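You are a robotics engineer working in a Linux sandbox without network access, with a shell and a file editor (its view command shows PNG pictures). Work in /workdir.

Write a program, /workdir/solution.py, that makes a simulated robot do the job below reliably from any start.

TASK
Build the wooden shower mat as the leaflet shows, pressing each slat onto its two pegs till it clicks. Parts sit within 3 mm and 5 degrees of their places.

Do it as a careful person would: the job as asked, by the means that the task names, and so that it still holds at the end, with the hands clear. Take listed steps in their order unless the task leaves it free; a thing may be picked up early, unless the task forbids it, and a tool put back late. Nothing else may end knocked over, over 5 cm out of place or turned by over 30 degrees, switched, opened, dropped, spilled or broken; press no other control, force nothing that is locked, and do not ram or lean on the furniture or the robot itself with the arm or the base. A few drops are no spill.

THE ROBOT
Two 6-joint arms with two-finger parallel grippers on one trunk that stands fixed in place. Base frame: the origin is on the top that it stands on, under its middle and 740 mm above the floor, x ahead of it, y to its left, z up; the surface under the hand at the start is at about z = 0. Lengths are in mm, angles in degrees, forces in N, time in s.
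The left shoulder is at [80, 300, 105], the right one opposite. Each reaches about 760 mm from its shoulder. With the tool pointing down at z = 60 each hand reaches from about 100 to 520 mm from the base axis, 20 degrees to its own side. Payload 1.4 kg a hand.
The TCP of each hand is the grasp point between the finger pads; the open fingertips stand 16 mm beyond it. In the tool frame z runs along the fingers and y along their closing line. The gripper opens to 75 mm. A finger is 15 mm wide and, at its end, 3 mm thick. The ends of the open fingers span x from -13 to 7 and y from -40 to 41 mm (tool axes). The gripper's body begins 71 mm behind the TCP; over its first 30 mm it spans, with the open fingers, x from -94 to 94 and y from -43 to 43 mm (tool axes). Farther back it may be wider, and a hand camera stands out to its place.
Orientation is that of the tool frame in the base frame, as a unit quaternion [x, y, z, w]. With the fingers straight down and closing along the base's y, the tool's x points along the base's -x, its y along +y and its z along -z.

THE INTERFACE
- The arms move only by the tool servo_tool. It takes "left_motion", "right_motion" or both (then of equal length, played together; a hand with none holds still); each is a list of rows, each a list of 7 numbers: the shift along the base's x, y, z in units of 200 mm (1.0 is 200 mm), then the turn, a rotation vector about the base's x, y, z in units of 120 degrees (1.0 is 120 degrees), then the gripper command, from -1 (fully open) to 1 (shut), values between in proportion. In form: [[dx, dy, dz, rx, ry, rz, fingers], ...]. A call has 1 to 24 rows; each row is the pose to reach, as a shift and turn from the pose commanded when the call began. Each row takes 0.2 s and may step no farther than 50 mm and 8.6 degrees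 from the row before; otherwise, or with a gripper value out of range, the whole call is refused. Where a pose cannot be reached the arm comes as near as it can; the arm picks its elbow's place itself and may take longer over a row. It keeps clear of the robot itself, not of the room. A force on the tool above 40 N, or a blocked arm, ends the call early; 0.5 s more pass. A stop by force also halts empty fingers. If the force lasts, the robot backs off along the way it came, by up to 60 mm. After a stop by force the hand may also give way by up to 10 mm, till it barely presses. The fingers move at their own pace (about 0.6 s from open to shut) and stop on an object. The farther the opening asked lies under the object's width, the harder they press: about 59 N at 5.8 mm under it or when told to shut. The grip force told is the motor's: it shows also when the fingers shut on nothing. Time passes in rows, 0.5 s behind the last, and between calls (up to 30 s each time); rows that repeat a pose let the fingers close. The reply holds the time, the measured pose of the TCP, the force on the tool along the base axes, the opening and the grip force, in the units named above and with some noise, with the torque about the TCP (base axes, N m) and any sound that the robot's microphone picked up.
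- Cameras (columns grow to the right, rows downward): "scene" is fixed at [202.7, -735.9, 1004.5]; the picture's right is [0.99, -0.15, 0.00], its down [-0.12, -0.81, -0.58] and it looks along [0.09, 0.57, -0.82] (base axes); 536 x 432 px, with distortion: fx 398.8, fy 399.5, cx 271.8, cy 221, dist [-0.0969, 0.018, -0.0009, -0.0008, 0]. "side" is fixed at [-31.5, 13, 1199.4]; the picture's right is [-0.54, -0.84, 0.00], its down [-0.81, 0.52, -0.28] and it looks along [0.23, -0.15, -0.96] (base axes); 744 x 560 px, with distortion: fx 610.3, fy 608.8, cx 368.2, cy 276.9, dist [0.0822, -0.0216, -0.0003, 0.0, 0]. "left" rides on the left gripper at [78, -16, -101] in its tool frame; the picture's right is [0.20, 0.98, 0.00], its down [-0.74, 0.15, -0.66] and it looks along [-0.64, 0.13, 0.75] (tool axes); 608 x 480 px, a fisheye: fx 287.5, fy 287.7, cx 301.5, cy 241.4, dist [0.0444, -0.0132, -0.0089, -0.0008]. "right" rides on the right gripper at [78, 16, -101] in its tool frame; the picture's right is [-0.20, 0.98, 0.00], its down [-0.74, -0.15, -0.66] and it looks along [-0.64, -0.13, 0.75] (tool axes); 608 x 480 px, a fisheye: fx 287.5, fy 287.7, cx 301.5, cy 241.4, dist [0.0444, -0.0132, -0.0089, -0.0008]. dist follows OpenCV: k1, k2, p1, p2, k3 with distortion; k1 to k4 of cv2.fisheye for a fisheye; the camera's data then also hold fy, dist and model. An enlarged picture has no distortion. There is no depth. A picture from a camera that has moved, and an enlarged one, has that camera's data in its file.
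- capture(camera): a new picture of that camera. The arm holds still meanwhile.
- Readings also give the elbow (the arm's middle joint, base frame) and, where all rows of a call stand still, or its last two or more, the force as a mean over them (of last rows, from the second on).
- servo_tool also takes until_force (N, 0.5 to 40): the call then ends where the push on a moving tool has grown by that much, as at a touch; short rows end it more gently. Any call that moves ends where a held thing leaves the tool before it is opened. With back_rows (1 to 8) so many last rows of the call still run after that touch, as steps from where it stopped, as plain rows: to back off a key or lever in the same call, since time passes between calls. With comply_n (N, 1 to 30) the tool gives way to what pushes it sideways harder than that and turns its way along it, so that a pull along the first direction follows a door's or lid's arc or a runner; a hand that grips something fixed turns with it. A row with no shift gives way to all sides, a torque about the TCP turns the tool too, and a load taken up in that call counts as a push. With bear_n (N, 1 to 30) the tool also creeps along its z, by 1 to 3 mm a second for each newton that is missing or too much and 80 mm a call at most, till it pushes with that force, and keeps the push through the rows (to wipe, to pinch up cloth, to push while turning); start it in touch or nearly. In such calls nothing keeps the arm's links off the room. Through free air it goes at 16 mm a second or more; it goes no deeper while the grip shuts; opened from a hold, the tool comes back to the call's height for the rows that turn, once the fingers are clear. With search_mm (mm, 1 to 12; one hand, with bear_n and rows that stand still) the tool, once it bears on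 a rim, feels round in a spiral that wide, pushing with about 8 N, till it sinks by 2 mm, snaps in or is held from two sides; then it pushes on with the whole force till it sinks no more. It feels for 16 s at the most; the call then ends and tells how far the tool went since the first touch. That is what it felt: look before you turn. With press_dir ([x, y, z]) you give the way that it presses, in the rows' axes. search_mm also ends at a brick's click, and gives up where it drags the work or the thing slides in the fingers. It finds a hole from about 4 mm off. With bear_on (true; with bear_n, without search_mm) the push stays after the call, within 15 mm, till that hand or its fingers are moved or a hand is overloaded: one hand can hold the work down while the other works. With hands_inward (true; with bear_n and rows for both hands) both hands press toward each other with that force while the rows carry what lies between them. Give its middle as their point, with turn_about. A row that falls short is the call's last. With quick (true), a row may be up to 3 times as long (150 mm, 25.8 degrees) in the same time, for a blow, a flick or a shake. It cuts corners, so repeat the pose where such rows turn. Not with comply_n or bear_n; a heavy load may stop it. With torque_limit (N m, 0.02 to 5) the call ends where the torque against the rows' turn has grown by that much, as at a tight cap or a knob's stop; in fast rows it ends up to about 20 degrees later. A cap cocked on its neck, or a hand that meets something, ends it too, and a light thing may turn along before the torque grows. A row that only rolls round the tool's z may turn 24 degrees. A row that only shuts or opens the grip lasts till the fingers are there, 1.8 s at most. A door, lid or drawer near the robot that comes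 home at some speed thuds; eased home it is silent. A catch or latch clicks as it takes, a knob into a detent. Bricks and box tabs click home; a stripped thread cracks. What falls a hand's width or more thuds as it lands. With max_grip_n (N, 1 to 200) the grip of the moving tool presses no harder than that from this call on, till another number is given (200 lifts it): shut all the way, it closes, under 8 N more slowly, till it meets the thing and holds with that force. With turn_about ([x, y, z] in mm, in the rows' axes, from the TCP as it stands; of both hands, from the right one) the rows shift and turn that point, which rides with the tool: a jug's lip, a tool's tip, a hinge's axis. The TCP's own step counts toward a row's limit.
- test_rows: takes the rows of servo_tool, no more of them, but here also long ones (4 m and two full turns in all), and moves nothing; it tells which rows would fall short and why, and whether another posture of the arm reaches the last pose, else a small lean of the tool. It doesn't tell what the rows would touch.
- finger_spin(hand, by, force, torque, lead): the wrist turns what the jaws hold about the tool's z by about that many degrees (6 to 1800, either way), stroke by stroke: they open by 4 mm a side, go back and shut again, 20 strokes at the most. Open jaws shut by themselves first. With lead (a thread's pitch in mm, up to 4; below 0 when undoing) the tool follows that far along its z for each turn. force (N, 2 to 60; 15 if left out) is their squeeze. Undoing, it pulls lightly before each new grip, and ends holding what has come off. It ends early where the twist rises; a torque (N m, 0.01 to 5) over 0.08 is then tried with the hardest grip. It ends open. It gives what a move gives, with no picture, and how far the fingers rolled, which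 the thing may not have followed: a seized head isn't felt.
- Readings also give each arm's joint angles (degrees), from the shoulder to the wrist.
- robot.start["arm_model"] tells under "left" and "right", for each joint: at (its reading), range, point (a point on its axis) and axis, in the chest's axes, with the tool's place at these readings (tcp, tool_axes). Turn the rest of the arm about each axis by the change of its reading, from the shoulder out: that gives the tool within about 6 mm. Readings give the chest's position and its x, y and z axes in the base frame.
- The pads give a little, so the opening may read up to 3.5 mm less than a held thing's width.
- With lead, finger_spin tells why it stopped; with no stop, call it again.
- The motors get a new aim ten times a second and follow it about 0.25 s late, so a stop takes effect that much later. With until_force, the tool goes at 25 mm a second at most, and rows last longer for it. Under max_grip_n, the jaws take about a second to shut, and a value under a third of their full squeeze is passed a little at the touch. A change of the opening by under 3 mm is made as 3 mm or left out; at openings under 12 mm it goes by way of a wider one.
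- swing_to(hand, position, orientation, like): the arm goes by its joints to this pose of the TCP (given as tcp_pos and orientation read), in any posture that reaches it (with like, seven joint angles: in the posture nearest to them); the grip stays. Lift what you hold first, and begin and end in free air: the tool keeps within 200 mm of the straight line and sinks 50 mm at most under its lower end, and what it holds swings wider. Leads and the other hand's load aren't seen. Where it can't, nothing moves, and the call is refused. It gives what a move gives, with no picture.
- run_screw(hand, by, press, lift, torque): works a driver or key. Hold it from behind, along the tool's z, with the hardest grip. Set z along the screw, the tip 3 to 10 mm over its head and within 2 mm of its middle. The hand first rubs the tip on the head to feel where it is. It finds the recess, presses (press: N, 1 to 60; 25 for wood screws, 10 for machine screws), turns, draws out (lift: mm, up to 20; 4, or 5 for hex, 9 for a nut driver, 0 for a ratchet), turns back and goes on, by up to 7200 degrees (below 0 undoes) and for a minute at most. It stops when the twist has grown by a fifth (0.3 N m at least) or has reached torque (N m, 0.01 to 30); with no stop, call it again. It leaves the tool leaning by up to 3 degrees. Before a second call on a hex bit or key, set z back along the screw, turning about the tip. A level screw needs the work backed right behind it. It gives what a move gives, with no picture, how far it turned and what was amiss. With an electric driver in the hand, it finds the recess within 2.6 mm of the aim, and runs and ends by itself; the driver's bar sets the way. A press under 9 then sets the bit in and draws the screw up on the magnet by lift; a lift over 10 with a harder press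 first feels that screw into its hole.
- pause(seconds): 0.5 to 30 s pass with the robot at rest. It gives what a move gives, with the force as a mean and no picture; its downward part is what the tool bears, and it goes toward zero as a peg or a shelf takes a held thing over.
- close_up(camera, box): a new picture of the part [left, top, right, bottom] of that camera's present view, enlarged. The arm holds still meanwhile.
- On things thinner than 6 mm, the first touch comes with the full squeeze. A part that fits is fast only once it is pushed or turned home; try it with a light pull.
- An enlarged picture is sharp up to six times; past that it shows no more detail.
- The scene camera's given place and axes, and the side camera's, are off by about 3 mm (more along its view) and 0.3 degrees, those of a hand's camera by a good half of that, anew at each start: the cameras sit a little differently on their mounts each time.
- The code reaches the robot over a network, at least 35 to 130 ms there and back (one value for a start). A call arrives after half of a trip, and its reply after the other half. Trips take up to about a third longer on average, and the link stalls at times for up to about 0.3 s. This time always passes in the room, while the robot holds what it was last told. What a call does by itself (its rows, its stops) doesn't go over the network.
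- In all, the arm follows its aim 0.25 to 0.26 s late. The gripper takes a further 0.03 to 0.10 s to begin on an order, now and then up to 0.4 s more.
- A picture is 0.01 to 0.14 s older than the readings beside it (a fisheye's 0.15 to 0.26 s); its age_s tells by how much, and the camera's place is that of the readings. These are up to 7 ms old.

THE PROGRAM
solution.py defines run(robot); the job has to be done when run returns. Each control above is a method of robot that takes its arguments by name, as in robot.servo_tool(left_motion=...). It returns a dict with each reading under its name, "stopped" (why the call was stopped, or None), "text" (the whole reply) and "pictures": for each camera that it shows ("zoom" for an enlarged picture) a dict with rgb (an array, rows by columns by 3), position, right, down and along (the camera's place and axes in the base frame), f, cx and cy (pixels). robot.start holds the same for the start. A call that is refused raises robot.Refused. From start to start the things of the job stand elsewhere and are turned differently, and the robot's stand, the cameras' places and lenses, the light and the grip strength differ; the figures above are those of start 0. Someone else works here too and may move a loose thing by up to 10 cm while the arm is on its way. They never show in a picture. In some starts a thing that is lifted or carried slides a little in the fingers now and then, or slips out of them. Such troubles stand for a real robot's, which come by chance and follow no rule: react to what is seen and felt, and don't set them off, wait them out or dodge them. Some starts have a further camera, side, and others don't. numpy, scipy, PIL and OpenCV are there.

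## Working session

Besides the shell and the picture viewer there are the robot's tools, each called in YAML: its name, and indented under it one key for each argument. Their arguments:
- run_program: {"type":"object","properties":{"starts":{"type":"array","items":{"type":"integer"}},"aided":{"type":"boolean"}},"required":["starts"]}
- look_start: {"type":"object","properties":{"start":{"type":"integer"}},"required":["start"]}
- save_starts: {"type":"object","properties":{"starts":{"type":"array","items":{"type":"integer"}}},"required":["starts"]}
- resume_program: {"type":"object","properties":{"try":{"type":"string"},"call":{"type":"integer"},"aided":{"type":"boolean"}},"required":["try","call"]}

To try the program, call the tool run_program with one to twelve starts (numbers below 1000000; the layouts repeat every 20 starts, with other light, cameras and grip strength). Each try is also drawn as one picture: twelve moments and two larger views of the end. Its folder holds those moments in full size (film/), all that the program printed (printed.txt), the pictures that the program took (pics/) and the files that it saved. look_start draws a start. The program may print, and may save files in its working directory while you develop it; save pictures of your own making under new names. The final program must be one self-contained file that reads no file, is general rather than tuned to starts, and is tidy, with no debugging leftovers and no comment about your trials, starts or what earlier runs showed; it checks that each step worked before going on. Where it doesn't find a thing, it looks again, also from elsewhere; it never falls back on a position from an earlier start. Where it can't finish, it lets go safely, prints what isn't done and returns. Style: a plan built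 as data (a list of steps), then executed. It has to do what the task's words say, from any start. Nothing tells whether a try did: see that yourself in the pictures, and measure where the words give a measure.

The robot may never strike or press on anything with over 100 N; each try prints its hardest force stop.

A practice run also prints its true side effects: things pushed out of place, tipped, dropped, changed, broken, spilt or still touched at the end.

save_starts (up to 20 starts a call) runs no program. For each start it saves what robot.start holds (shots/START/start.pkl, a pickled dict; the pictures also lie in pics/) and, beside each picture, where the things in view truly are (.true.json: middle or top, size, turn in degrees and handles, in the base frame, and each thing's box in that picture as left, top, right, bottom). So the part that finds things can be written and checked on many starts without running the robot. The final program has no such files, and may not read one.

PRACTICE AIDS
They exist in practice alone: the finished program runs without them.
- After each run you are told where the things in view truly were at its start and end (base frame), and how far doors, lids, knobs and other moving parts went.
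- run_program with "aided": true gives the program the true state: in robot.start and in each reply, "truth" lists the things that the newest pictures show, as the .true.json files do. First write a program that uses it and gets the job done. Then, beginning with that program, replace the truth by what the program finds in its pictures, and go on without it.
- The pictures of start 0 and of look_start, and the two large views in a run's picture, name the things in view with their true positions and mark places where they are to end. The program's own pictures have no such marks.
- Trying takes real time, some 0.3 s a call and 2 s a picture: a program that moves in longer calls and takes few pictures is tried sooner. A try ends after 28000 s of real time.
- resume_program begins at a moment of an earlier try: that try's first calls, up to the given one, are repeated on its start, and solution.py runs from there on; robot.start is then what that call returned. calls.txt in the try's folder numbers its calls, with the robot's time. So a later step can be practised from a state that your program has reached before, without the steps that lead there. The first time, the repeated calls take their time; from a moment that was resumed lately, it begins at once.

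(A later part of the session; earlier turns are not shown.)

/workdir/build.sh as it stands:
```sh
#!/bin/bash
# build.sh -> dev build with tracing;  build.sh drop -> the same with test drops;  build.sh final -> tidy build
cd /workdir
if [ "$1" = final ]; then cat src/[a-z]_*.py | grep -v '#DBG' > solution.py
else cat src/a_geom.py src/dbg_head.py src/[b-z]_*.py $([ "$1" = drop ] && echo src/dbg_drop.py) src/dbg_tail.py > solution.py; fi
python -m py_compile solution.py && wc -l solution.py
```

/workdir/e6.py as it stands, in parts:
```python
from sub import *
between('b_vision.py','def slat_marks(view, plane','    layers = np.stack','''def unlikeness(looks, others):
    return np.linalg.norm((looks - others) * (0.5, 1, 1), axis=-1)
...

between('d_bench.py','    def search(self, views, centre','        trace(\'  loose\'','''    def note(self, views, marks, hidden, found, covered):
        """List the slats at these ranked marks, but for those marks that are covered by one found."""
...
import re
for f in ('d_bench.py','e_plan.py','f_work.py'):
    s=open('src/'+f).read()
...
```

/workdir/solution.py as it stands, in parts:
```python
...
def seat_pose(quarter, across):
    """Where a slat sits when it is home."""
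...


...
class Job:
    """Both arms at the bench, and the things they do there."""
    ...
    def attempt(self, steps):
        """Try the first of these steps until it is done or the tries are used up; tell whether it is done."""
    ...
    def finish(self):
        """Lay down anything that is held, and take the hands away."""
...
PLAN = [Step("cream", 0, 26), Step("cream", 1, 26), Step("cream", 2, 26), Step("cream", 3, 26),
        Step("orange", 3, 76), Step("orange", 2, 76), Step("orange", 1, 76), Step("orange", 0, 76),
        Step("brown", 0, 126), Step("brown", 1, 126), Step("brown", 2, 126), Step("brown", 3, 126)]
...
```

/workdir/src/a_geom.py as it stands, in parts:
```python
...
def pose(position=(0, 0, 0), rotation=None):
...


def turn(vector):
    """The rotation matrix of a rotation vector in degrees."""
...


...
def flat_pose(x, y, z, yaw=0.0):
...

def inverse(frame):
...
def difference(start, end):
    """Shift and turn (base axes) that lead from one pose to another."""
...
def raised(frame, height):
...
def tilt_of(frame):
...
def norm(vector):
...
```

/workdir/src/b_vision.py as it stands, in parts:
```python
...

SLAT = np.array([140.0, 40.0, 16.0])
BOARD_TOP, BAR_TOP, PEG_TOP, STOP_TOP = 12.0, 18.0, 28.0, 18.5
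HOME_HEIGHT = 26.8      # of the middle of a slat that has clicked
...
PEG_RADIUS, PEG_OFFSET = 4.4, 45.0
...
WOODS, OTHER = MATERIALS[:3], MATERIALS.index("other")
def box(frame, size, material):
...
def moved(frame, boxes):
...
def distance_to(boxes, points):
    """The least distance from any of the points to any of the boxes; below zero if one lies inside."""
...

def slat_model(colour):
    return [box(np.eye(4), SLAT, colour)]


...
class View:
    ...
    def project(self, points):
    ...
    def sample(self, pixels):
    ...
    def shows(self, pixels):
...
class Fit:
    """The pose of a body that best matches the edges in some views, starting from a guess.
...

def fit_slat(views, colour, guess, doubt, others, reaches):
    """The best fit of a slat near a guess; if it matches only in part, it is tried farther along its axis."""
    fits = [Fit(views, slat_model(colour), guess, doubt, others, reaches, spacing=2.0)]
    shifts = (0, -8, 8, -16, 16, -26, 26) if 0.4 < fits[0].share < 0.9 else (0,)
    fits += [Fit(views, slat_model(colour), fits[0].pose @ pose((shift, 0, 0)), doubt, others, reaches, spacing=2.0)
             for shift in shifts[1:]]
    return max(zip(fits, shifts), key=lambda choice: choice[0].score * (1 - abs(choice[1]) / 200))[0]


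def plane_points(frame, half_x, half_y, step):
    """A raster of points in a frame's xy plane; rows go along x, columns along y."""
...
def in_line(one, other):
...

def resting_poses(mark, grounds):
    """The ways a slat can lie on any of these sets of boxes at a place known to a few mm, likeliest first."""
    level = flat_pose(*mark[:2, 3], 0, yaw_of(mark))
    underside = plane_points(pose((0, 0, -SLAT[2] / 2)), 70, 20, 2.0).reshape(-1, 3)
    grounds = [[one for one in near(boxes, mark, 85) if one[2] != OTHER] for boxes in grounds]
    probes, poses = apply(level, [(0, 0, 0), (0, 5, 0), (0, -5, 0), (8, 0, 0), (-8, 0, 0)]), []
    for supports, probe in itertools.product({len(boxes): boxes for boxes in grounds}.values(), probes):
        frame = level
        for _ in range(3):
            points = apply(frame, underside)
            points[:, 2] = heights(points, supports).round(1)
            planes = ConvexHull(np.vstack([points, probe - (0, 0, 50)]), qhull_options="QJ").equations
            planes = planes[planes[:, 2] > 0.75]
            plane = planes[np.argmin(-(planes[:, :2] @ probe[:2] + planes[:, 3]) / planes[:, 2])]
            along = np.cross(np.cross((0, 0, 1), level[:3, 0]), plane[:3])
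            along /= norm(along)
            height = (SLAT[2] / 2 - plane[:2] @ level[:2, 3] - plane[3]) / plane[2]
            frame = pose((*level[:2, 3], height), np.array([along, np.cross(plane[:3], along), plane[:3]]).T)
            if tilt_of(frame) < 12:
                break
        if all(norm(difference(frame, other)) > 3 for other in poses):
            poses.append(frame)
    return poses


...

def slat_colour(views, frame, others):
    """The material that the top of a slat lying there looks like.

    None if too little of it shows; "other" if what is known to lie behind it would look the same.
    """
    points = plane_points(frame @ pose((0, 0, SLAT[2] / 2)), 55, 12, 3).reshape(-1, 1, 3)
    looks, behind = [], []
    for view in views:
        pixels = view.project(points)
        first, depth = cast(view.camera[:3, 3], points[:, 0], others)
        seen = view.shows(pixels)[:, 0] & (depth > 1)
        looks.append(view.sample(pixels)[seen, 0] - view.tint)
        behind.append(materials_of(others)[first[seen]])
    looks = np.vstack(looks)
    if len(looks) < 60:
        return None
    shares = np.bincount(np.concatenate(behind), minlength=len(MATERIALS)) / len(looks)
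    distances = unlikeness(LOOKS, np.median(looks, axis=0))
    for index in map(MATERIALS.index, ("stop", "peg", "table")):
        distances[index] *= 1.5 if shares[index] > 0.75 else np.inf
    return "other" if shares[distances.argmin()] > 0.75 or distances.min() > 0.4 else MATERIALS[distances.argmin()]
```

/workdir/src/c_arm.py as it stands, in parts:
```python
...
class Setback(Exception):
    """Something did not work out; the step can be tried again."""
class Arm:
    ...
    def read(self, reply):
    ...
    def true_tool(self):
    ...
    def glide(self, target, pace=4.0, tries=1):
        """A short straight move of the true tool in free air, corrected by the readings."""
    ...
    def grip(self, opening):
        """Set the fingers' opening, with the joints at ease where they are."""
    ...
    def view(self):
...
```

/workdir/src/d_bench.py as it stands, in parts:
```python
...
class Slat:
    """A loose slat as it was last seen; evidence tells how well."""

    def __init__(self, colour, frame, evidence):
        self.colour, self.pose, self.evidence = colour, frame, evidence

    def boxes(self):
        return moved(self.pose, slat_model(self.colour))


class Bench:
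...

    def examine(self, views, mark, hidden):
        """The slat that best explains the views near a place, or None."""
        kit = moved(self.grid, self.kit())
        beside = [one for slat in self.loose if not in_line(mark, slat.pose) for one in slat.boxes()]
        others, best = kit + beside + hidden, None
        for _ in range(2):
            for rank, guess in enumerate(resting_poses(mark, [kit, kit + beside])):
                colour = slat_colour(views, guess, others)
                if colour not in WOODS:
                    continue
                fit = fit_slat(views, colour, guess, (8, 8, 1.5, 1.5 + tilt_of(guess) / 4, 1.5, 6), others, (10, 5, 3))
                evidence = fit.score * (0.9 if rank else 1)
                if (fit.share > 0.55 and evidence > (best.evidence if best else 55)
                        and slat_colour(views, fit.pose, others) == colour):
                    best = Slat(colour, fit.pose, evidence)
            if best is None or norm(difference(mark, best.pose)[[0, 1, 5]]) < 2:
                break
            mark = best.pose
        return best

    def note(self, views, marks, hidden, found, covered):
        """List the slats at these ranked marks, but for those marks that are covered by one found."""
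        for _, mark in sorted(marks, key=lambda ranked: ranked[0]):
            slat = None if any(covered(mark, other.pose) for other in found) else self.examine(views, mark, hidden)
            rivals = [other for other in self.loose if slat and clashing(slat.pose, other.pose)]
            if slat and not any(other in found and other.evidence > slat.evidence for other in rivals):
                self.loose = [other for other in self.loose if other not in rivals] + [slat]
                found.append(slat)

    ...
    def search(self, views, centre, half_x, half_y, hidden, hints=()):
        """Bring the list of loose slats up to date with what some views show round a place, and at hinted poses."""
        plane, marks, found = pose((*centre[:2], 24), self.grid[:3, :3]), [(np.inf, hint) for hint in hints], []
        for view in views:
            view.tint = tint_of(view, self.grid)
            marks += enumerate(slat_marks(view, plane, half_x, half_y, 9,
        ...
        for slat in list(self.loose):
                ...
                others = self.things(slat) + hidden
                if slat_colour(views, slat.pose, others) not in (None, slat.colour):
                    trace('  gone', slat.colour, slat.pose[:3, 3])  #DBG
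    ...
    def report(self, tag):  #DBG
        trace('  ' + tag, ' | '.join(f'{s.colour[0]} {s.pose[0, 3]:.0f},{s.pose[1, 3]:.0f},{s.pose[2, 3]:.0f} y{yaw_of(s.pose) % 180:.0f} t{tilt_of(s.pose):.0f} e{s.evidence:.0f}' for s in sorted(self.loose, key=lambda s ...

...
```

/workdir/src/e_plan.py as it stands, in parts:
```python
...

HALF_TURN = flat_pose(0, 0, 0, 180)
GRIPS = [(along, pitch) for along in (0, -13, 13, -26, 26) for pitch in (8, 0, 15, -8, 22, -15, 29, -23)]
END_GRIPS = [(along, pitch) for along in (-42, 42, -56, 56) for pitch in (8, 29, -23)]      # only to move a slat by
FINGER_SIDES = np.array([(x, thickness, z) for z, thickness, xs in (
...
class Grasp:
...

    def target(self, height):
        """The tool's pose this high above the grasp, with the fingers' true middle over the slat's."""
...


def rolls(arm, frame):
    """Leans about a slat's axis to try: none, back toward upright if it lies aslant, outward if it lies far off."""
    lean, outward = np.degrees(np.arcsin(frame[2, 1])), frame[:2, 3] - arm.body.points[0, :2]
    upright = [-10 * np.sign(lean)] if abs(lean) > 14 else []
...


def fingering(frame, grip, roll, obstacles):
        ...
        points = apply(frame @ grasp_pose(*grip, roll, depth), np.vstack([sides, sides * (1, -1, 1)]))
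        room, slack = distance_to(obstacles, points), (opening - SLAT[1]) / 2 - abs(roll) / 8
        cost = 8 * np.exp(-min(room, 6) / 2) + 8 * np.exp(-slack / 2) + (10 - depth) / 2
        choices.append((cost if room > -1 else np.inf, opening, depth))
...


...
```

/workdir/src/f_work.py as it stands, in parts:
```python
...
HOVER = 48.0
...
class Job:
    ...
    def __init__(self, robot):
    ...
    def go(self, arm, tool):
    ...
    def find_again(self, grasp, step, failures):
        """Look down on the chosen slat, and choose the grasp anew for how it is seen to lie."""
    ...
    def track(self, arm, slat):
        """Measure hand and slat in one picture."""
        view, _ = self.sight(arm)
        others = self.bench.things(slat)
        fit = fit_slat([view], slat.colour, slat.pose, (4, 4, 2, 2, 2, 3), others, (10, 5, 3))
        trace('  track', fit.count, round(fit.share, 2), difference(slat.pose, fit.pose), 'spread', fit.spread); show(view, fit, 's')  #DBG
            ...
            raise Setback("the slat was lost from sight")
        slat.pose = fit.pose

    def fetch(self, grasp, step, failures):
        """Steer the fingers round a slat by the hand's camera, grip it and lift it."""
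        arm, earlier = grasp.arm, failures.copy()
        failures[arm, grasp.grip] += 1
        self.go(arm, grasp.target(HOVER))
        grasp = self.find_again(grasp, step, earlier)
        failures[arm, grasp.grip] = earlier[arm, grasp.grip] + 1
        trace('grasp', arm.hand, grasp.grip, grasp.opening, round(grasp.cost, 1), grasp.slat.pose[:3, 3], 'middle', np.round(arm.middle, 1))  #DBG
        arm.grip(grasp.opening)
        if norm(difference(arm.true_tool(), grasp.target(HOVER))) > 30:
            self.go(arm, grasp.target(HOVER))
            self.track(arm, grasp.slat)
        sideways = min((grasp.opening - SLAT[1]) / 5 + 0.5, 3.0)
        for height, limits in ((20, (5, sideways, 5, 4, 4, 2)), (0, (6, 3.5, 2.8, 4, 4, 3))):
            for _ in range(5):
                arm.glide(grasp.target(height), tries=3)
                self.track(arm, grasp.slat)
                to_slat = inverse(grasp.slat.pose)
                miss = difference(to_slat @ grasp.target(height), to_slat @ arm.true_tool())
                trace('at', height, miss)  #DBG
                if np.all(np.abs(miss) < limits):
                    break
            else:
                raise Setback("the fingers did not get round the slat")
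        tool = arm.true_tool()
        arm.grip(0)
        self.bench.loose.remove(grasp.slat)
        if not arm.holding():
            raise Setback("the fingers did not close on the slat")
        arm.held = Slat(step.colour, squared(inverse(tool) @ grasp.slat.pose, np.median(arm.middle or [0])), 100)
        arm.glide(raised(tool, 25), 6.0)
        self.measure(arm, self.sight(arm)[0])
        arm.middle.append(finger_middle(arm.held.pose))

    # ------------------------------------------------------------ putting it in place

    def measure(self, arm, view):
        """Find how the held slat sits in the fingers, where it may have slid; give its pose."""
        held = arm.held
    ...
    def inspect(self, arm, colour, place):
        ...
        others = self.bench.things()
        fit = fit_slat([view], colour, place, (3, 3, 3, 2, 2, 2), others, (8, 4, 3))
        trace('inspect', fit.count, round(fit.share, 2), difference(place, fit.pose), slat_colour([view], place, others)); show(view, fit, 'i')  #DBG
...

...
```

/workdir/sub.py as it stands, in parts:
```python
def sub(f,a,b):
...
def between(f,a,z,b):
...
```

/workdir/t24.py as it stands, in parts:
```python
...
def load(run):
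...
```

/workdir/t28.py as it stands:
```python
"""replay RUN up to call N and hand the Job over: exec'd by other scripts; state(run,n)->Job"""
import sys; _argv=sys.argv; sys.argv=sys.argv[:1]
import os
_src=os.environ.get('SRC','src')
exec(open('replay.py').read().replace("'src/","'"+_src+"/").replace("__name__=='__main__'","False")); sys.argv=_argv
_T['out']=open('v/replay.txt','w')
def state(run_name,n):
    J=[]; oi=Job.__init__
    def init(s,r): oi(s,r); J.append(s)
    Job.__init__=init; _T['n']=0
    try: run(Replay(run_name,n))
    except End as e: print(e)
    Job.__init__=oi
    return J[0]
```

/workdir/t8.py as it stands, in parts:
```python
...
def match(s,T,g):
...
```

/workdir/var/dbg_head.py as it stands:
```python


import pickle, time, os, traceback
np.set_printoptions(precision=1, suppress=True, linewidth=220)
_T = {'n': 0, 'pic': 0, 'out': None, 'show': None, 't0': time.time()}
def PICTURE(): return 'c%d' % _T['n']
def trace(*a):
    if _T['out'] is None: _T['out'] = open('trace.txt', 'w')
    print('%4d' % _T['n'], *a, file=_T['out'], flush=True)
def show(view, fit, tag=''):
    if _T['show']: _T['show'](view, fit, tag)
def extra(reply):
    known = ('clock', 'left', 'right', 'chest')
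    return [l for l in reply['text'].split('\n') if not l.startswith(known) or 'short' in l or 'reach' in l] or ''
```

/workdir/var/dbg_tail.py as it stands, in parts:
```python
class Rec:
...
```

View /workdir/v/a.png

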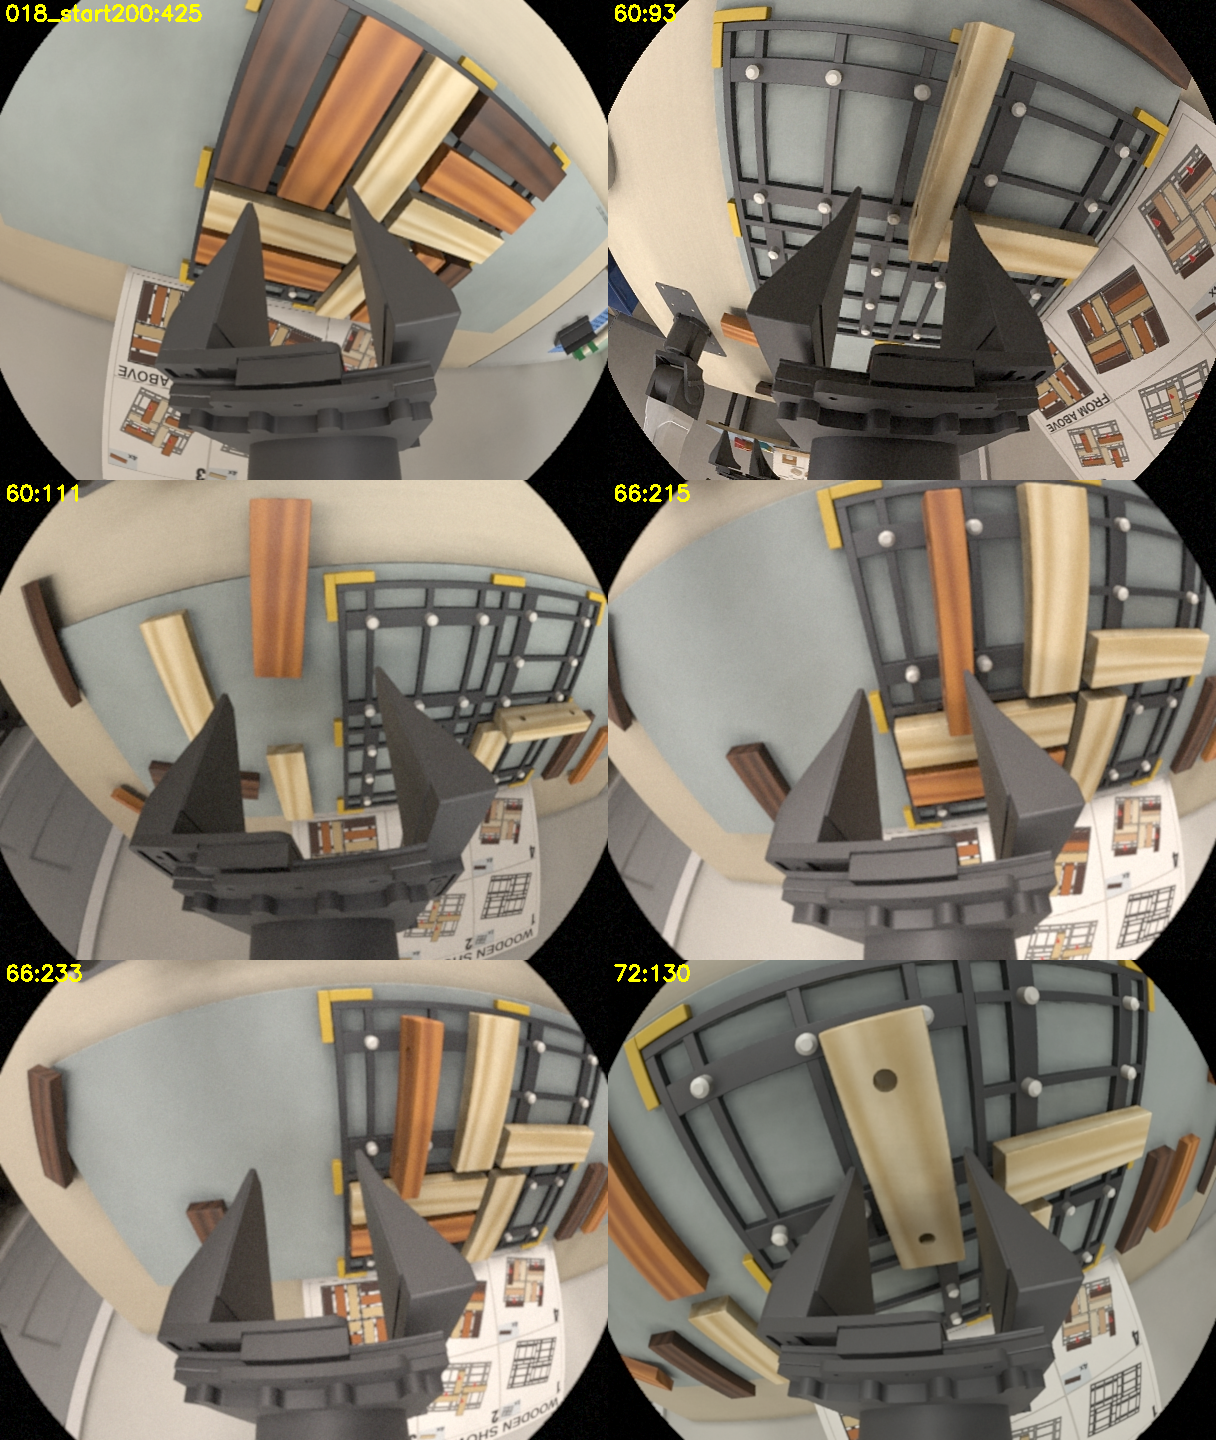

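```bash
cd /workdir && cat > e.py <<'EOF'
from sub import sub, between
sub('a_geom.py', '''def slat_model(colour):
    return [box(np.eye(4), SLAT, colour)]
''', '''def slat_model(colour, size=SLAT):
    """A slat that lies flat or stands on its edge; either way its top is as high in its frame."""
    return [box(pose((0, 0, (SLAT[2] - size[2]) / 2)), size, colour)]
''')
sub('a_geom.py', '''SLAT = np.array([140.0, 40.0, 16.0])
''', '''SLAT, ON_EDGE = np.array([140.0, 40.0, 16.0]), np.array([140.0, 16.0, 40.0])
''')
between('b_vision.py', 'def fit_slat(', '    return max(zip(fits', '''def fit_slat(views, model, guess, doubt, others, reaches):
    """The best fit of a slat near a guess; if it matches only in part, it is tried farther along its axis."""
    fits = [Fit(views, model, guess, doubt, others, reaches, spacing=2.0)]
    shifts = (0, -8, 8, -16, 16, -26, 26) if 0.4 < fits[0].share < 0.9 else (0,)
    fits += [Fit(views, model, fits[0].pose @ pose((shift, 0, 0)), doubt, others, reaches, spacing=2.0)
             for shift in shifts[1:]]
''')
sub('b_vision.py', 'def resting_poses(mark, grounds):', 'def resting_poses(mark, grounds, size):')
sub('b_vision.py', '''    underside = plane_points(pose((0, 0, -SLAT[2] / 2)), 70, 20, 2.0).reshape(-1, 3)
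''', '''    drop = size[2] - SLAT[2] / 2
    underside = plane_points(pose((0, 0, -drop)), *size[:2] / 2, 2.0).reshape(-1, 3)
''')
sub('b_vision.py', 'height = (SLAT[2] / 2 - plane[:2]', 'height = (drop - plane[:2]')
sub('b_vision.py', 'def slat_colour(views, frame, others):', 'def slat_colour(views, frame, others, size=SLAT):')
sub('b_vision.py', 'plane_points(frame @ pose((0, 0, SLAT[2] / 2)), 55, 12, 3)', 'plane_points(frame @ pose((0, 0, SLAT[2] / 2)), 55, 0.3 * size[1], 3)')
s = open('src/b_vision.py').read()
s += '''

def hole_darkness(view, frame, side):
    """How clearly one face of a slat that stands on its edge has a dark spot where a hole would be."""
    face = frame @ pose((0, side * ON_EDGE[1] / 2, (SLAT[2] - ON_EDGE[2]) / 2), turn((90, 0, 0)))
    pixels = view.project(plane_points(face, 64, 6, 1.0))
    light = cv2.blur(view.sample(pixels)[..., 0], (5, 5))
    darkness = np.minimum(light[:-20], light[20:]) - light[10:-10]
    at_hole = np.abs(np.abs(np.arange(-54, 55)) - PEG_OFFSET)[:, None] < 7
    return np.where(at_hole & view.shows(pixels[10:-10]), darkness, 0).max()
'''
open('src/b_vision.py', 'w').write(s)

sub('d_bench.py', '''    def __init__(self, colour, frame, evidence):
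        self.colour, self.pose, self.evidence = colour, frame, evidence

    def boxes(self):
        return moved(self.pose, slat_model(self.colour))
''', '''    def __init__(self, colour, frame, evidence, size=SLAT):
        self.colour, self.pose, self.evidence, self.size = colour, frame, evidence, size
        self.model = slat_model(colour, size)

    def boxes(self):
        return moved(self.pose, self.model)
''')
between('d_bench.py', '    def examine(', '    def note(', '''    def match(self, views, mark, hidden, size, least_share):
        """The slat of this shape that best explains the views near a place, or None."""
        kit = moved(self.grid, self.kit())
        beside = [one for slat in self.loose if not in_line(mark, slat.pose) for one in slat.boxes()]
        others, best = kit + beside + hidden, None
        for _ in range(2):
            for rank, guess in enumerate(resting_poses(mark, [kit, kit + beside], size)):
                colour = slat_colour(views, guess, others, size)
                if colour not in WOODS:
                    continue
                doubt = (8, 8, 1.5, 1.5 + tilt_of(guess) / 4, 1.5, 6)
                fit = fit_slat(views, slat_model(colour, size), guess, doubt, others, (10, 5, 3))
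                evidence = fit.score * (0.9 if rank else 1)
                if (fit.share > least_share and evidence > (best.evidence if best else 55)
                        and slat_colour(views, fit.pose, others, size) == colour):
                    best = Slat(colour, fit.pose, evidence, size)
                    best.share = fit.share  #DBG
            if best is None or norm(difference(mark, best.pose)[[0, 1, 5]]) < 2:
                break
            mark = best.pose
        return best

    def examine(self, views, mark, hidden):
        """The slat near a place, or None; it counts as standing on its edge only if that fits clearly better."""
        flat = self.match(views, mark, hidden, SLAT, 0.55)
        standing = [self.match(views, mark @ pose((0, shift, 0)), hidden, ON_EDGE, 0.75) for shift in (-7, 7)]
        if any(standing): trace('    examine', mark[:3, 3], [s and (s.colour, s.pose[:3, 3], round(tilt_of(s.pose)), round(s.evidence), round(s.share, 2)) for s in [flat] + standing])  #DBG
        return max(filter(None, [flat] + standing), default=None,
                   key=lambda slat: slat.evidence * (1.25 if slat is flat else 1))

''')
sub('d_bench.py', 'if slat_colour(views, slat.pose, others) not in', 'if slat_colour(views, slat.pose, others, slat.size) not in')
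sub('d_bench.py', "f'{s.colour[0]} {s.pose[0, 3]", "f'{s.colour[0]}{\"EDGE\" * (s.size is ON_EDGE)} {s.pose[0, 3]")

sub('e_plan.py', '''HALF_TURN = flat_pose(0, 0, 0, 180)
''', '''HALF_TURN = flat_pose(0, 0, 0, 180)
APPROACH = 20.0     # over this last stretch the fingers move square to the slat's top, however it leans
''')
between('e_plan.py', '    def target(self, height):', '\n\ndef rolls', '''    def target(self, height, aside=0.0):
        """The tool's pose this high above the grasp, with the fingers' true middle over the slat's or aside of it."""
        square = min(height, APPROACH)
        centred = self.tool @ pose((0, -np.median(self.arm.middle or [0]), 0))
        return raised(self.slat.pose @ pose((0, aside, square)) @ centred, height - square)
''')
sub('e_plan.py', '''        room, slack = distance_to(obstacles, points), (opening - SLAT[1]) / 2 - abs(roll) / 8
''', '''        room = distance_to(obstacles, np.vstack([points + height * frame[:3, 2] for height in (0, 7, 14)]))
        slack = (opening - SLAT[1]) / 2 - abs(roll) / 8
''')

sub('f_work.py', '''        """Measure hand and slat in one picture."""''', '''        """Measure hand and slat in one picture, and give that picture."""''')
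sub('f_work.py', 'fit_slat([view], slat.colour, slat.pose,', 'fit_slat([view], slat.model, slat.pose,')
sub('f_work.py', 'fit_slat([view], colour, place,', 'fit_slat([view], slat_model(colour), place,')
between('f_work.py', '        slat.pose = fit.pose\n', '        tool = arm.true_tool()\n', '''        slat.pose = fit.pose
        return view

    def straddle(self, grasp):
        """Steer the open fingers round a slat by the hand's camera."""
        arm = grasp.arm
        arm.grip(grasp.opening)
        if norm(difference(arm.true_tool(), grasp.target(HOVER))) > 30:
            self.go(arm, grasp.target(HOVER))
            self.track(arm, grasp.slat)
        sideways = min((grasp.opening - grasp.slat.size[1]) / 5 + 0.5, 3.0)
        for height, limits in ((APPROACH, (5, sideways, 5, 4, 4, 2)), (0, (6, 3.5, 2.8, 4, 4, 3))):
            for _ in range(5):
                arm.glide(grasp.target(height), tries=3)
                self.track(arm, grasp.slat)
                to_slat = inverse(grasp.slat.pose)
                miss = difference(to_slat @ grasp.target(height), to_slat @ arm.true_tool())
                trace('at', height, miss)  #DBG
                if np.all(np.abs(miss) < limits):
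                    break
            else:
                raise Setback("the fingers did not get round the slat")

    def tip_over(self, grasp):
        """Look at both faces of a slat that stands on its edge, and push it over onto the one with the holes."""
        arm, darkness = grasp.arm, {}
        for side in (-1, 1):
            self.go(arm, grasp.target(HOVER, 100 * side))
            darkness[side] = hole_darkness(self.track(arm, grasp.slat), grasp.slat.pose, side)
        trace('holes', darkness)  #DBG
        self.straddle(grasp)
        self.bench.loose.remove(grasp.slat)
        arm.glide(grasp.target(0, max(darkness, key=darkness.get) * (grasp.opening / 2 + 14)))

    def fetch(self, grasp, step, failures):
        """Go to a slat, grip it and lift it."""
        arm, earlier = grasp.arm, failures.copy()
        failures[arm, grasp.grip] += 1
        self.go(arm, grasp.target(HOVER))
        grasp = self.find_again(grasp, step, earlier)
        failures[arm, grasp.grip] = earlier[arm, grasp.grip] + 1
        trace('grasp', arm.hand, grasp.grip, grasp.opening, round(grasp.cost, 1), grasp.slat.pose[:3, 3], 'tilt', round(tilt_of(grasp.slat.pose)), 'middle', np.round(arm.middle, 1))  #DBG
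        if grasp.slat.size is ON_EDGE:
            self.tip_over(grasp)
            raise Setback("the slat stood on its edge and was tipped over")
        self.straddle(grasp)
''')
EOF
python e.py && ./build.sh && cat > t32.py <<'EOF'
exec(open('t28.py').read())
for run_,n in (('018_start200',404),('015_start60',94),('015_start66',216)):
    _T['out']=open(f'v/rep_{run_}.txt','w'); t=time.time()
    J=state(run_,n+45); print(run_, time.time()-t)
EOF
timeout 570 python t32.py; for r in 018_start200 015_start60 015_start66; do echo == $r; grep -n "examine\|EDGE" v/rep_$r.txt | cut -c1-260 | tail -22; done
```

```text
== 018_start200
== 015_start60
== 015_start66Traceback (most recent call last):
  File "/workdir/e.py", line 2, in <module>
    sub('a_geom.py', '''def slat_model(colour):
    ~~~^^^^^^^^^^^^^^^^^^^^^^^^^^^^^^^^^^^^^^^^
        return [box(np.eye(4), SLAT, colour)]
        ^^^^^^^^^^^^^^^^^^^^^^^^^^^^^^^^^^^^^
    ...<2 lines>...
        return [box(pose((0, 0, (SLAT[2] - size[2]) / 2)), size, colour)]
        ^^^^^^^^^^^^^^^^^^^^^^^^^^^^^^^^^^^^^^^^^^^^^^^^^^^^^^^^^^^^^^^^^
    ''')
    ^^^^
  File "/workdir/sub.py", line 2, in sub
    f='/workdir/src/'+f; s=open(f).read(); assert s.count(a)==1,(f,a,s.count(a)); open(f,'w').write(s.replace(a,b))
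                                                  ^^^^^^^^^^^^^
AssertionError: ('/workdir/src/a_geom.py', 'def slat_model(colour):\n    return [box(np.eye(4), SLAT, colour)]\n', 0)
python3.13: can't open file '/workdir/t32.py': [Errno 2] No such file or directory
grep: v/rep_018_start200.txt: No such file or directory
grep: v/rep_015_start60.txt: No such file or directory
grep: v/rep_015_start66.txt: No such file or directory
```

```bash
cd /workdir && grep -n "def slat_model" src/*.py; python - <<'EOF'
s=open('/workdir/e.py').read()
s=s.replace("sub('a_geom.py', '''def slat_model","sub('b_vision.py', '''def slat_model").replace("sub('a_geom.py', '''SLAT = ","sub('b_vision.py', '''SLAT = ")
open('/workdir/e.py','w').write(s)
EOF
python e.py && ./build.sh; cat > t32.py <<'EOF'
exec(open('t28.py').read())
for run_,n in eval(sys.argv[1]):
    _T['out']=open(f'v/rep_{run_}.txt','w'); t=time.time()
    J=state(run_,n+45); print(run_, time.time()-t)
EOF
timeout 570 python t32.py "(('018_start200',404),)" & timeout 570 python t32.py "(('015_start60',94),('015_start66',216))"; wait; for r in 018_start200 015_start60 015_start66; do echo == $r; grep -n "examine\|EDGE" v/rep_$r.txt | cut -c1-260 | tail -22; done
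```

```text
src/b_vision.py:49:def slat_model(colour):
1673 solution.py
diverged at 127: capture / servo_tool
018_start200 38.413872480392456
diverged at 36: capture / servo_tool
015_start60 21.725223541259766
diverged at 27: servo_tool / capture
015_start66 25.479673385620117
== 018_start200
7:  10     examine [250.7 160.3  24. ] [('cream', array([250.2, 166.3,  19.6]), 1, 309, np.float64(0.92)), ('cream', array([245.5, 156.9,  44.7]), 3, 192, np.float64(0.75)), ('cream', array([245.4, 156.9,  44.7]), 3, 191, np.float64(0.75))]
9:  10     examine [ 213.7 -475.2   24. ] [('brown', array([ 214.1, -482.7,   16.6]), 37, 167, np.float64(0.95)), ('brown', array([ 212.1, -472.4,   43.8]), 5, 128, np.float64(0.84)), None]
== 015_start60
== 015_start66
8:  10     examine [ 217.3 -475.9   24. ] [('brown', array([ 212.9, -479.5,   18.7]), 16, 141, np.float64(0.99)), ('brown', array([ 212.7, -479.1,   44.4]), 30, 99, np.float64(0.79)), ('brown', array([ 215.3, -480.7,   43.5]), 28, 103, np.float64(0.81))]
```

```bash
cd /workdir && sed -n '398,403p' runs/018_start200/calls.txt; sed -n '90,93p' runs/015_start60/calls.txt; sed -n '212,215p' runs/015_start66/calls.txt; grep -n "DONE" runs/015_start66/trace.txt | wc -l; awk '/capture/{c++; if (c>=72 && c<=80) print c, $0}' runs/017_start217/calls.txt; ls runs/017_start217/pics | grep "left.png\|right.png" | awk 'NR>2{c++; if (c>=72 && c<=80) print c,$0}'
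cat > src/dbg_resume.py <<'EOF'


def _resumed(robot):
    import json
    cfg = json.load(open('/workdir/resume.json'))
    first = pickle.load(open(f"/workdir/runs/{cfg['log']}/log.pkl", 'rb'))[2]
    first['pictures'] = {c: dict(p, rgb=cv2.imdecode(p['rgb'], 1)) for c, p in first['pictures'].items()}
    robot.start = dict(first, **{k: v for k, v in robot.start.items() if k != 'pictures'})
    robot = Rec(robot)
    job = Job(robot)
    for arm in job.arms:
        arm.adrift, arm.opening = True, min(arm.gap, 75)
    job.bench.seated = [(seat_pose(s.quarter, s.across), s.colour) for s in PLAN[:cfg['done']]]
    left = PLAN[cfg['done']:cfg['done'] + cfg['more']]
    while left and job.attempt([step for step in PLAN[PLAN.index(left[0]):] if step.colour == left[0].colour]):
        trace('DONE', left.pop(0))
    job.finish()
    print('left', left)
run = _resumed
EOF
cat > build.sh <<'EOF'
#!/bin/bash
# build.sh -> dev build with tracing; drop -> with test drops; resume -> for resume_program (resume.json); final -> tidy build
cd /workdir
if [ "$1" = final ]; then cat src/[a-z]_*.py | grep -v '#DBG' > solution.py
else cat src/a_geom.py src/dbg_head.py src/[b-z]_*.py $([ "$1" = drop ] && echo src/dbg_drop.py) src/dbg_tail.py $([ "$1" = resume ] && echo src/dbg_resume.py) > solution.py; fi
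python -m py_compile solution.py && wc -l solution.py
EOF
echo '{"log":"018_start200","done":11,"more":1}' > resume.json; ./build.sh resume
```

```text
398 664.7 s capture
399 667.0 s servo_tool
400 667.1 s capture
401 670.6 s servo_tool
402 673.3 s servo_tool
403 673.4 s capture
90 166.2 s servo_tool
91 167.8 s servo_tool
92 169.4 s servo_tool
93 169.4 s capture
212 376.6 s servo_tool
213 378.1 s servo_tool
214 379.3 s servo_tool
215 379.4 s capture
5
72 291 546.1 s capture
73 297 562.5 s capture
74 302 575.8 s capture
75 304 580.2 s capture
76 306 585.1 s capture
77 317 611.1 s capture
78 323 631.9 s capture
79 335 658.1 s capture
80 341 674.6 s capture
72 330_left.png
73 336_right.png
74 342_left.png
75 344_left.png
76 346_left.png
77 358_left.png
78 364_right.png
79 377_left.png
80 383_right.png
1692 solution.py
```

resume_program:
  try: "018_start200"
  call: 402

```text
start 200: the program ran to its end; ended at 829 s after 87 calls; force stops 0; side effects: none; picture: runs/019_start200/film.png
truly, at the start (base frame, mm): cream slat middle [252.0, 167.0, 20.0], turned -14.0 degrees; cream slat middle [290.0, -336.0, 20.0], turned 0.0 degrees; cream slat middle [460.0, 378.0, 20.0], turned 31.0 degrees; cream slat middle [453.0, -260.0, 20.0], turned 0.0 degrees; orange slat middle [248.0, 352.0, 20.0], turned -131.0 degrees; orange slat middle [220.0, -240.0, 20.0], turned 171.0 degrees; orange slat middle [498.0, 277.0, 20.0], turned -178.0 degrees; orange slat middle [519.0, -506.0, 14.0], turned 30.0 degrees; brown slat middle [290.0, 246.0, 20.0], turned 0.0 degrees; brown slat middle [213.0, -481.0, 18.0], turned 173.0 degrees; brown slat middle [453.0, 170.0, 20.0], turned 0.0 degrees; brown slat middle [429.0, -370.0, 20.0], turned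 -105.0 degrees; drainage grid middle [370.0, -45.0, 20.0], turned -90.0 degrees; shower mat kit board middle [370.0, -45.0, 10.0], turned -90.0 degrees; leaflet middle [642.0, -65.0, 133.0], turned -90.0 degrees
truly, at the end (base frame, mm): cream slat middle [343.0, 31.0, 27.0], turned -90.0 degrees; cream slat middle [293.0, -71.0, 27.0], turned 0.0 degrees; cream slat middle [445.0, -19.0, 27.0], turned 0.0 degrees; cream slat middle [395.0, -121.0, 27.0], turned 90.0 degrees; orange slat middle [293.0, 31.0, 27.0], turned 90.0 degrees; orange slat middle [445.0, -121.0, 27.0], turned 90.0 degrees; orange slat middle [445.0, 31.0, 27.0], turned -180.0 degrees; orange slat middle [293.0, -121.0, 27.0], turned 0.0 degrees; brown slat middle [243.0, 31.0, 27.0], turned -90.0 degrees; brown slat middle [495.0, -121.0, 27.0], turned -90.0 degrees; brown slat middle [445.0, 81.0, 27.0], turned 0.0 degrees; brown slat middle [293.0, -171.0, 27.0], turned 180.0 degrees; tape strip middle [439.0, 810.0, 97.0], its own corners [[417.0, 797.0, 124.0], [438.0, 785.0, 124.0], [460.0, 822.0, 69.0], [439.0, 834.0, 69.0]], 73% lying open
brown slat, far right: the slat stood on its edge and was tipped over
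left []
```

```bash
cd /workdir && grep -v "send\|step" runs/019_start200/trace.txt | cut -c1-250 | head -60
```

```text
   7 grid by scene (array([368. , -50.4,  -0. ]), np.float64(0.07052402190640746))
  10 grid by side (array([369.6, -43.3,   0. ]), np.float64(0.14056930646358012))
  10   loose 
  10     examine [ 215.  -490.8   24. ] [('brown', array([ 219.8, -499.8,   11.6]), 33, 119, np.float64(0.8)), ('brown', array([ 211.9, -493.6,   31.7]), 2, 143, np.float64(0.86)), ('brown', array([ 209.7, -487.1,   42.4]), 4, 152, np.float64(0.93))]
  10   loose bEDGE 210,-487,42 y175 t4 e152
  10   loose bEDGE 210,-487,42 y175 t4 e152
  14   felt [-0.2 -0.1 -0.  -0.1  0.  -0.1]
  15   look left c15 892 0.88 [ 5.7  8.4 -3.   3.2  1.3  1.6] spread [0.2 0.2 0.3 0.1 0.1 0.1] 
  22   felt [-0.6  1.   1.  -1.2 -1.2  0.3]
  23   look right c23 1141 0.87 [-0.8 -3.8  1.1 -1.2  1.1  0.3] spread [0.3 0.1 0.2 0.  0.1 0.1] 
  25   look right c25 397 0.83 [ 2.3  7.6 -4.7  1.2 -2.1 -0.4] spread [0.6 0.7 1.3 0.3 0.2 0.1] 
  25     examine [ 232.7 -494.    24. ] [None, ('brown', array([ 211.4, -490.9,   29.7]), 1, 136, np.float64(0.85)), None]
  25   loose bEDGE 211,-491,30 y175 t1 e136
  25 grasp right (0, 15) 58 1.2 [ 211.4 -490.9   29.7] tilt 1 middle []
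  27   look right c27 475 0.95 [ 0.8 -2.   1.3 -0.4 -0.6  0.6] spread [0.2 0.7 0.3 0.1 0.1 0.1] 
  27   track 118 1.0 [ 0.2 -1.  -0.9  0.3  0.3 -0.5] spread [0.6 1.2 1.3 1.6 0.8 0.7]
  29   look right c29 233 0.97 [-0.3 -3.1 -3.2  1.  -0.8 -0.5] spread [0.4 0.7 1.2 0.2 0.2 0.2] 
  29   track 121 0.99 [-0.5 -0.6  1.   0.4 -0.3  0.2] spread [0.6 1.  1.3 1.4 0.8 0.6]
  29 holes {-1: np.float32(0.5142466), 1: np.float32(0.003417492)}
  32   look right c32 436 0.94 [-0.1 -1.9  0.1  0.4 -0.1  0.7] spread [0.4 0.4 1.  0.2 0.2 0.1] 
  32   track 186 0.96 [ 0.7  0.3 -0.7 -0.9 -0.4  0.5] spread [0.6 0.2 1.3 0.4 0.8 0.2]
  36   look right c36 379 0.93 [ 0.8  0.1 -0.4 -0.  -0.  -0.4] spread [0.4 0.3 0.8 0.2 0.2 0.1] 
  36   track 123 0.97 [ 1.3 -0.7 -1.8  0.2 -1.   0.5] spread [0.9 0.4 1.4 0.8 0.9 0.3]
  36 at 20.0 [-0.2 -1.4  1.5  0.3 -0.8 -1. ]
  40   look right c40 362 0.96 [ 1.3 -0.4 -1.2 -0.1 -0.1  0.1] spread [0.7 0.3 0.8 0.2 0.2 0.1] 
  40   track 122 1.0 [ 1.3 -0.3 -0.6  0.3 -0.   0. ] spread [1.1 0.4 1.4 0.7 0.8 0.3]
  40 at 0 [-0.1 -1.   0.4  1.1 -0.1  0.1]
  41 SETBACK the slat stood on its edge and was tipped over
  44   look right c44 325 0.85 [-1.9 -1.8  2.3 -0.5  0.1 -0.1] spread [0.5 1.2 1.1 0.3 0.2 0.2] 
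  44   loose b 213,-481,17 y179 t39 e188
  46   look right c46 843 0.98 [ 0.9 -3.7 -2.5 -0.  -0.6  1.1] spread [0.3 0.2 0.5 0.1 0.1 0.1] 
  46   loose b 213,-480,16 y179 t37 e204
  46 grasp right (-13, 15) 52 10.0 [ 213.1 -480.2   15.7] tilt 37 middle []
  50   look right c50 670 0.97 [ 0.5  0.8 -0.6  0.3 -0.2 -0.3] spread [0.3 0.2 0.4 0.1 0.1 0.1] 
  50   track 207 0.99 [ 0.3 -0.  -0.4  0.4 -0.2 -0.2] spread [0.3 0.2 0.4 1.1 0.3 0.2]
  50 at 20.0 [-0.6  1.3 -0.8  0.1 -1.   0.5]
  54   look right c54 596 0.92 [-0.2  0.3 -0.2 -0.   0.  -0.2] spread [0.3 0.2 0.4 0.1 0.1 0.1] 
  54   track 193 0.97 [ 0.2 -0.   0.1  0.3  0.1  0.1] spread [0.3 0.2 0.3 1.  0.2 0.2]
  54 at 0 [-2.2  0.6 -0.6  0.5 -0.5 -0.2]
  57   look right c57 544 0.97 [ 1.  -1.4 -1.5  0.1 -0.2  0.3] spread [0.6 0.8 0.6 0.1 0.2 0.1] 
  57   held 135 0.99 [ 0.9 -0.3 -1.   0.6 -1.8 -0.3] still 0.99
  60   look right c60 662 0.89 [ 0.5  0.4  2.4 -0.6  0.1 -0.1] spread [0.2 0.2 0.3 0.1 0.1 0. ] 
  60   held 129 0.97 [ 1.7 -0.   2.8 -0.   3.9  0.1] still 0.83
  66   look right c66 456 0.88 [-2.2 -0.9 -0.3 -0.1 -0.2  0.1] spread [0.2 0.2 0.3 0.1 0.1 0.1] 
  66   held 135 0.98 [-0.3  0.1 -0.4 -0.  -0.1 -0.1] still 0.98
  66 steer 14 [-1.3 -0.7  0.  -1.   0.3 -0.1]
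  71   look right c71 450 0.89 [ 0.5 -1.2 -0.3 -0.2 -0.1 -0.1] spread [0.2 0.2 0.3 0.1 0.1 0.1] 
  71   held 134 0.97 [ 0.1 -0.4  0.3  0.  -0.1  0.1] still 0.97
  71 steer 14 [ 2.1 -0.2  0.  -1.  -0.4 -0.1]
  75   look right c75 467 0.9 [ 0.2 -0.1  0.1 -0.   0.   0.1] spread [0.2 0.1 0.3 0.1 0.1 0.1] 
  75   held 137 0.99 [-0.   0.4  0.2  0.  -0.  -0. ] still 0.99
  75 steer 14 [ 0.3  0.6  0.1 -0.7  0.  -0.2]
  77   look right c77 425 0.91 [ 0.1 -0.2  1.7  0.1 -0.1 -0.2] spread [0.2 0.2 0.2 0.1 0.1 0.1] 
  77   held 130 0.95 [-0.2 -0.7 -0.2  0.1 -0.4  0.2] still 0.95
  77 on pegs [ 0.9 -0.1  0.8  0.9  0.5 -0.5] 
  78 pressed 16 18 snap
  83   look right c83 719 0.9 [ 3.   1.6 -0.2  0.2 -0.3 -0.1] spread [0.2 0.2 0.3 0.1 0.1 0. ] 
  83 inspect 122 0.97 [ 0.2  0.4 -0.4  0.8  0.  -0.4] brown
  83 DONE Step(colour='brown', quarter=3, across=126)
```

```bash
cd /workdir && echo '{"log":"015_start60","done":1,"more":1}' > resume.json
```

```text
(no output)
```

resume_program:
  try: "015_start60"
  call: 92

```text
start 60: the program ran to its end; ended at 330 s after 76 calls; force stops 0; side effects: none; picture: runs/020_start60/film.png
truly, at the start (base frame, mm): cream slat middle [252.0, 167.0, 20.0], turned -14.0 degrees; cream slat middle [290.0, -336.0, 20.0], turned 0.0 degrees; cream slat middle [460.0, 378.0, 20.0], turned 31.0 degrees; cream slat middle [453.0, -260.0, 20.0], turned 0.0 degrees; orange slat middle [248.0, 352.0, 20.0], turned -131.0 degrees; orange slat middle [220.0, -240.0, 20.0], turned 171.0 degrees; orange slat middle [498.0, 277.0, 20.0], turned -178.0 degrees; orange slat middle [519.0, -506.0, 14.0], turned 30.0 degrees; brown slat middle [290.0, 246.0, 20.0], turned 0.0 degrees; brown slat middle [213.0, -481.0,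 18.0], turned 173.0 degrees; brown slat middle [453.0, 170.0, 20.0], turned 0.0 degrees; brown slat middle [429.0, -370.0, 20.0], turned -105.0 degrees; drainage grid middle [370.0, -45.0, 20.0], turned -90.0 degrees; shower mat kit board middle [370.0, -45.0, 10.0], turned -90.0 degrees; leaflet middle [642.0, -65.0, 133.0], turned -90.0 degrees
truly, at the end (base frame, mm): cream slat middle [343.0, 32.0, 27.0], turned -90.0 degrees; cream slat middle [290.0, -336.0, 20.0], turned 0.0 degrees; cream slat middle [445.0, -18.0, 27.0], turned 0.0 degrees; cream slat middle [453.0, -260.0, 20.0], turned 0.0 degrees; orange slat middle [248.0, 352.0, 20.0], turned -131.0 degrees; orange slat middle [220.0, -240.0, 20.0], turned 171.0 degrees; orange slat middle [498.0, 277.0, 20.0], turned -178.0 degrees; orange slat middle [519.0, -506.0, 14.0], turned 30.0 degrees; brown slat middle [290.0, 246.0, 20.0], turned 0.0 degrees; brown slat middle [213.0, -481.0, 18.0], turned 174.0 degrees; brown slat middle [453.0, 170.0, 20.0], turned 0.0 degrees; brown slat middle [429.0, -370.0, 20.0], turned -105.0 degrees; tape strip middle [439.0, 810.0, 97.0], its own corners [[417.0, 797.0, 124.0], [438.0, 785.0, 124.0], [460.0, 822.0, 69.0], [439.0, 834.0, 69.0]], 73% lying open
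cream slat, near left: the slat stood on its edge and was tipped over
left []
```

```bash
cd /workdir && echo '{"log":"015_start66","done":5,"more":1}' > resume.json; grep -v "send\|step\|look\|steer\|held\|track" runs/020_start60/trace.txt | cut -c1-330 | head -50
```

```text
   8 grid by scene (array([369.6, -53.2,  -0. ]), np.float64(-0.1894941163834897))
  11 grid by side (array([365.9, -42.9,  -0. ]), np.float64(-0.10824168548031415))
  11   loose b 451,169,19 y0 t1 e348 | b 288,245,20 y0 t2 e362 | o 496,275,20 y2 t2 e364 | o 247,351,19 y49 t1 e303
  11     examine [ 211.6 -476.1   24. ] [('brown', array([ 208.7, -481.9,   18.6]), 37, 223, np.float64(0.98)), None, ('brown', array([ 211.4, -480.1,   43.1]), 13, 117, np.float64(0.76))]
  11   loose b 209,-482,19 y173 t37 e223 | b 425,-371,19 y75 t1 e361 | b 451,169,19 y0 t1 e348 | b 288,245,20 y0 t2 e362 | c 286,-337,19 y180 t1 e333 | c 449,-261,19 y180 t1 e380 | o 515,-507,13 y30 t23 e356 | o 216,-241,19 y171 t1 e320 | o 496,275,20 y2 t2 e364 | o 247,351,19 y49 t1 e303
  11     examine [365.3  48.3  24. ] [None, None, ('cream', array([361.9,  48.9,  50.8]), 1, 311, np.float64(0.99))]
  11   loose b 209,-482,19 y173 t37 e223 | b 425,-371,19 y75 t1 e361 | b 451,169,19 y0 t1 e348 | b 288,245,20 y0 t2 e362 | c 286,-337,19 y180 t1 e333 | c 449,-261,19 y180 t1 e380 | c 432,-36,52 y3 t28 e65 | cEDGE 362,49,51 y89 t1 e311 | o 515,-507,13 y30 t23 e356 | o 216,-241,19 y171 t1 e320 | o 496,275,20 y2 t2 e364 | o 247,351
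  15   felt [-0.4  0.   0.3 -0.1 -0.5 -0.3]
  23   felt [-0.1 -0.5  0.5 -0.5  0.  -0.3]
  30     examine [365.8  52.3  24. ] [None, None, ('cream', array([362.2,  48.8,  50.1]), 0, 152, np.float64(0.97))]
  30   gone cream [432.2 -36.3  51.7]
  30   loose b 209,-482,19 y173 t37 e223 | b 425,-371,19 y75 t1 e361 | b 451,169,19 y0 t1 e348 | b 288,245,20 y0 t2 e362 | c 286,-337,19 y180 t1 e333 | c 449,-261,19 y180 t1 e380 | cEDGE 362,49,50 y89 t0 e152 | o 515,-507,13 y30 t23 e356 | o 216,-241,19 y171 t1 e320 | o 496,275,20 y2 t2 e364 | o 247,351,19 y49 t1 e303
  30 grasp left (0, 8) 58 0.8 [362.2  48.8  50.1] tilt 0 middle []
  34 holes {-1: np.float32(0.076114774), 1: np.float32(0.6104078)}
  40 at 20.0 [ 0.7  0.2  0.9  0.7  0.  -0.2]
  42 at 0 [ 0.3 -0.   0.3  0.4  0.5 -0.2]
  43 SETBACK the slat stood on its edge and was tipped over
  46   loose b 209,-482,19 y173 t37 e223 | b 425,-371,19 y75 t1 e361 | b 451,169,19 y0 t1 e348 | b 288,245,20 y0 t2 e362 | c 286,-337,19 y180 t1 e333 | c 449,-261,19 y180 t1 e380 | c 340,49,35 y93 t0 e168 | o 515,-507,13 y30 t23 e356 | o 216,-241,19 y171 t1 e320 | o 496,275,20 y2 t2 e364 | o 247,351,19 y49 t1 e303
  48   loose b 209,-482,19 y173 t37 e223 | b 425,-371,19 y75 t1 e361 | b 451,169,19 y0 t1 e348 | b 288,245,20 y0 t2 e362 | c 286,-337,19 y180 t1 e333 | c 449,-261,19 y180 t1 e380 | c 340,49,35 y93 t0 e187 | o 515,-507,13 y30 t23 e356 | o 216,-241,19 y171 t1 e320 | o 496,275,20 y2 t2 e364 | o 247,351,19 y49 t1 e303
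  48 grasp left (0, 15) 58 0.9 [339.8  48.7  34.9] tilt 0 middle []
  53 at 20.0 [-1.  -0.4 -0.2 -0.4  0.6 -0.1]
  56 at 0 [-0.4  0.3 -0.5 -0.2  0.3 -0.2]
  66 on pegs [-0.3  0.1  1.2  0.5 -1.1  0.2] 
  68 pressed 20 14 snap
  73 inspect 175 1.0 [-0.1 -0.4 -1.  -0.3 -0.   0.3] cream
  73 DONE Step(colour='cream', quarter=1, across=26)
```

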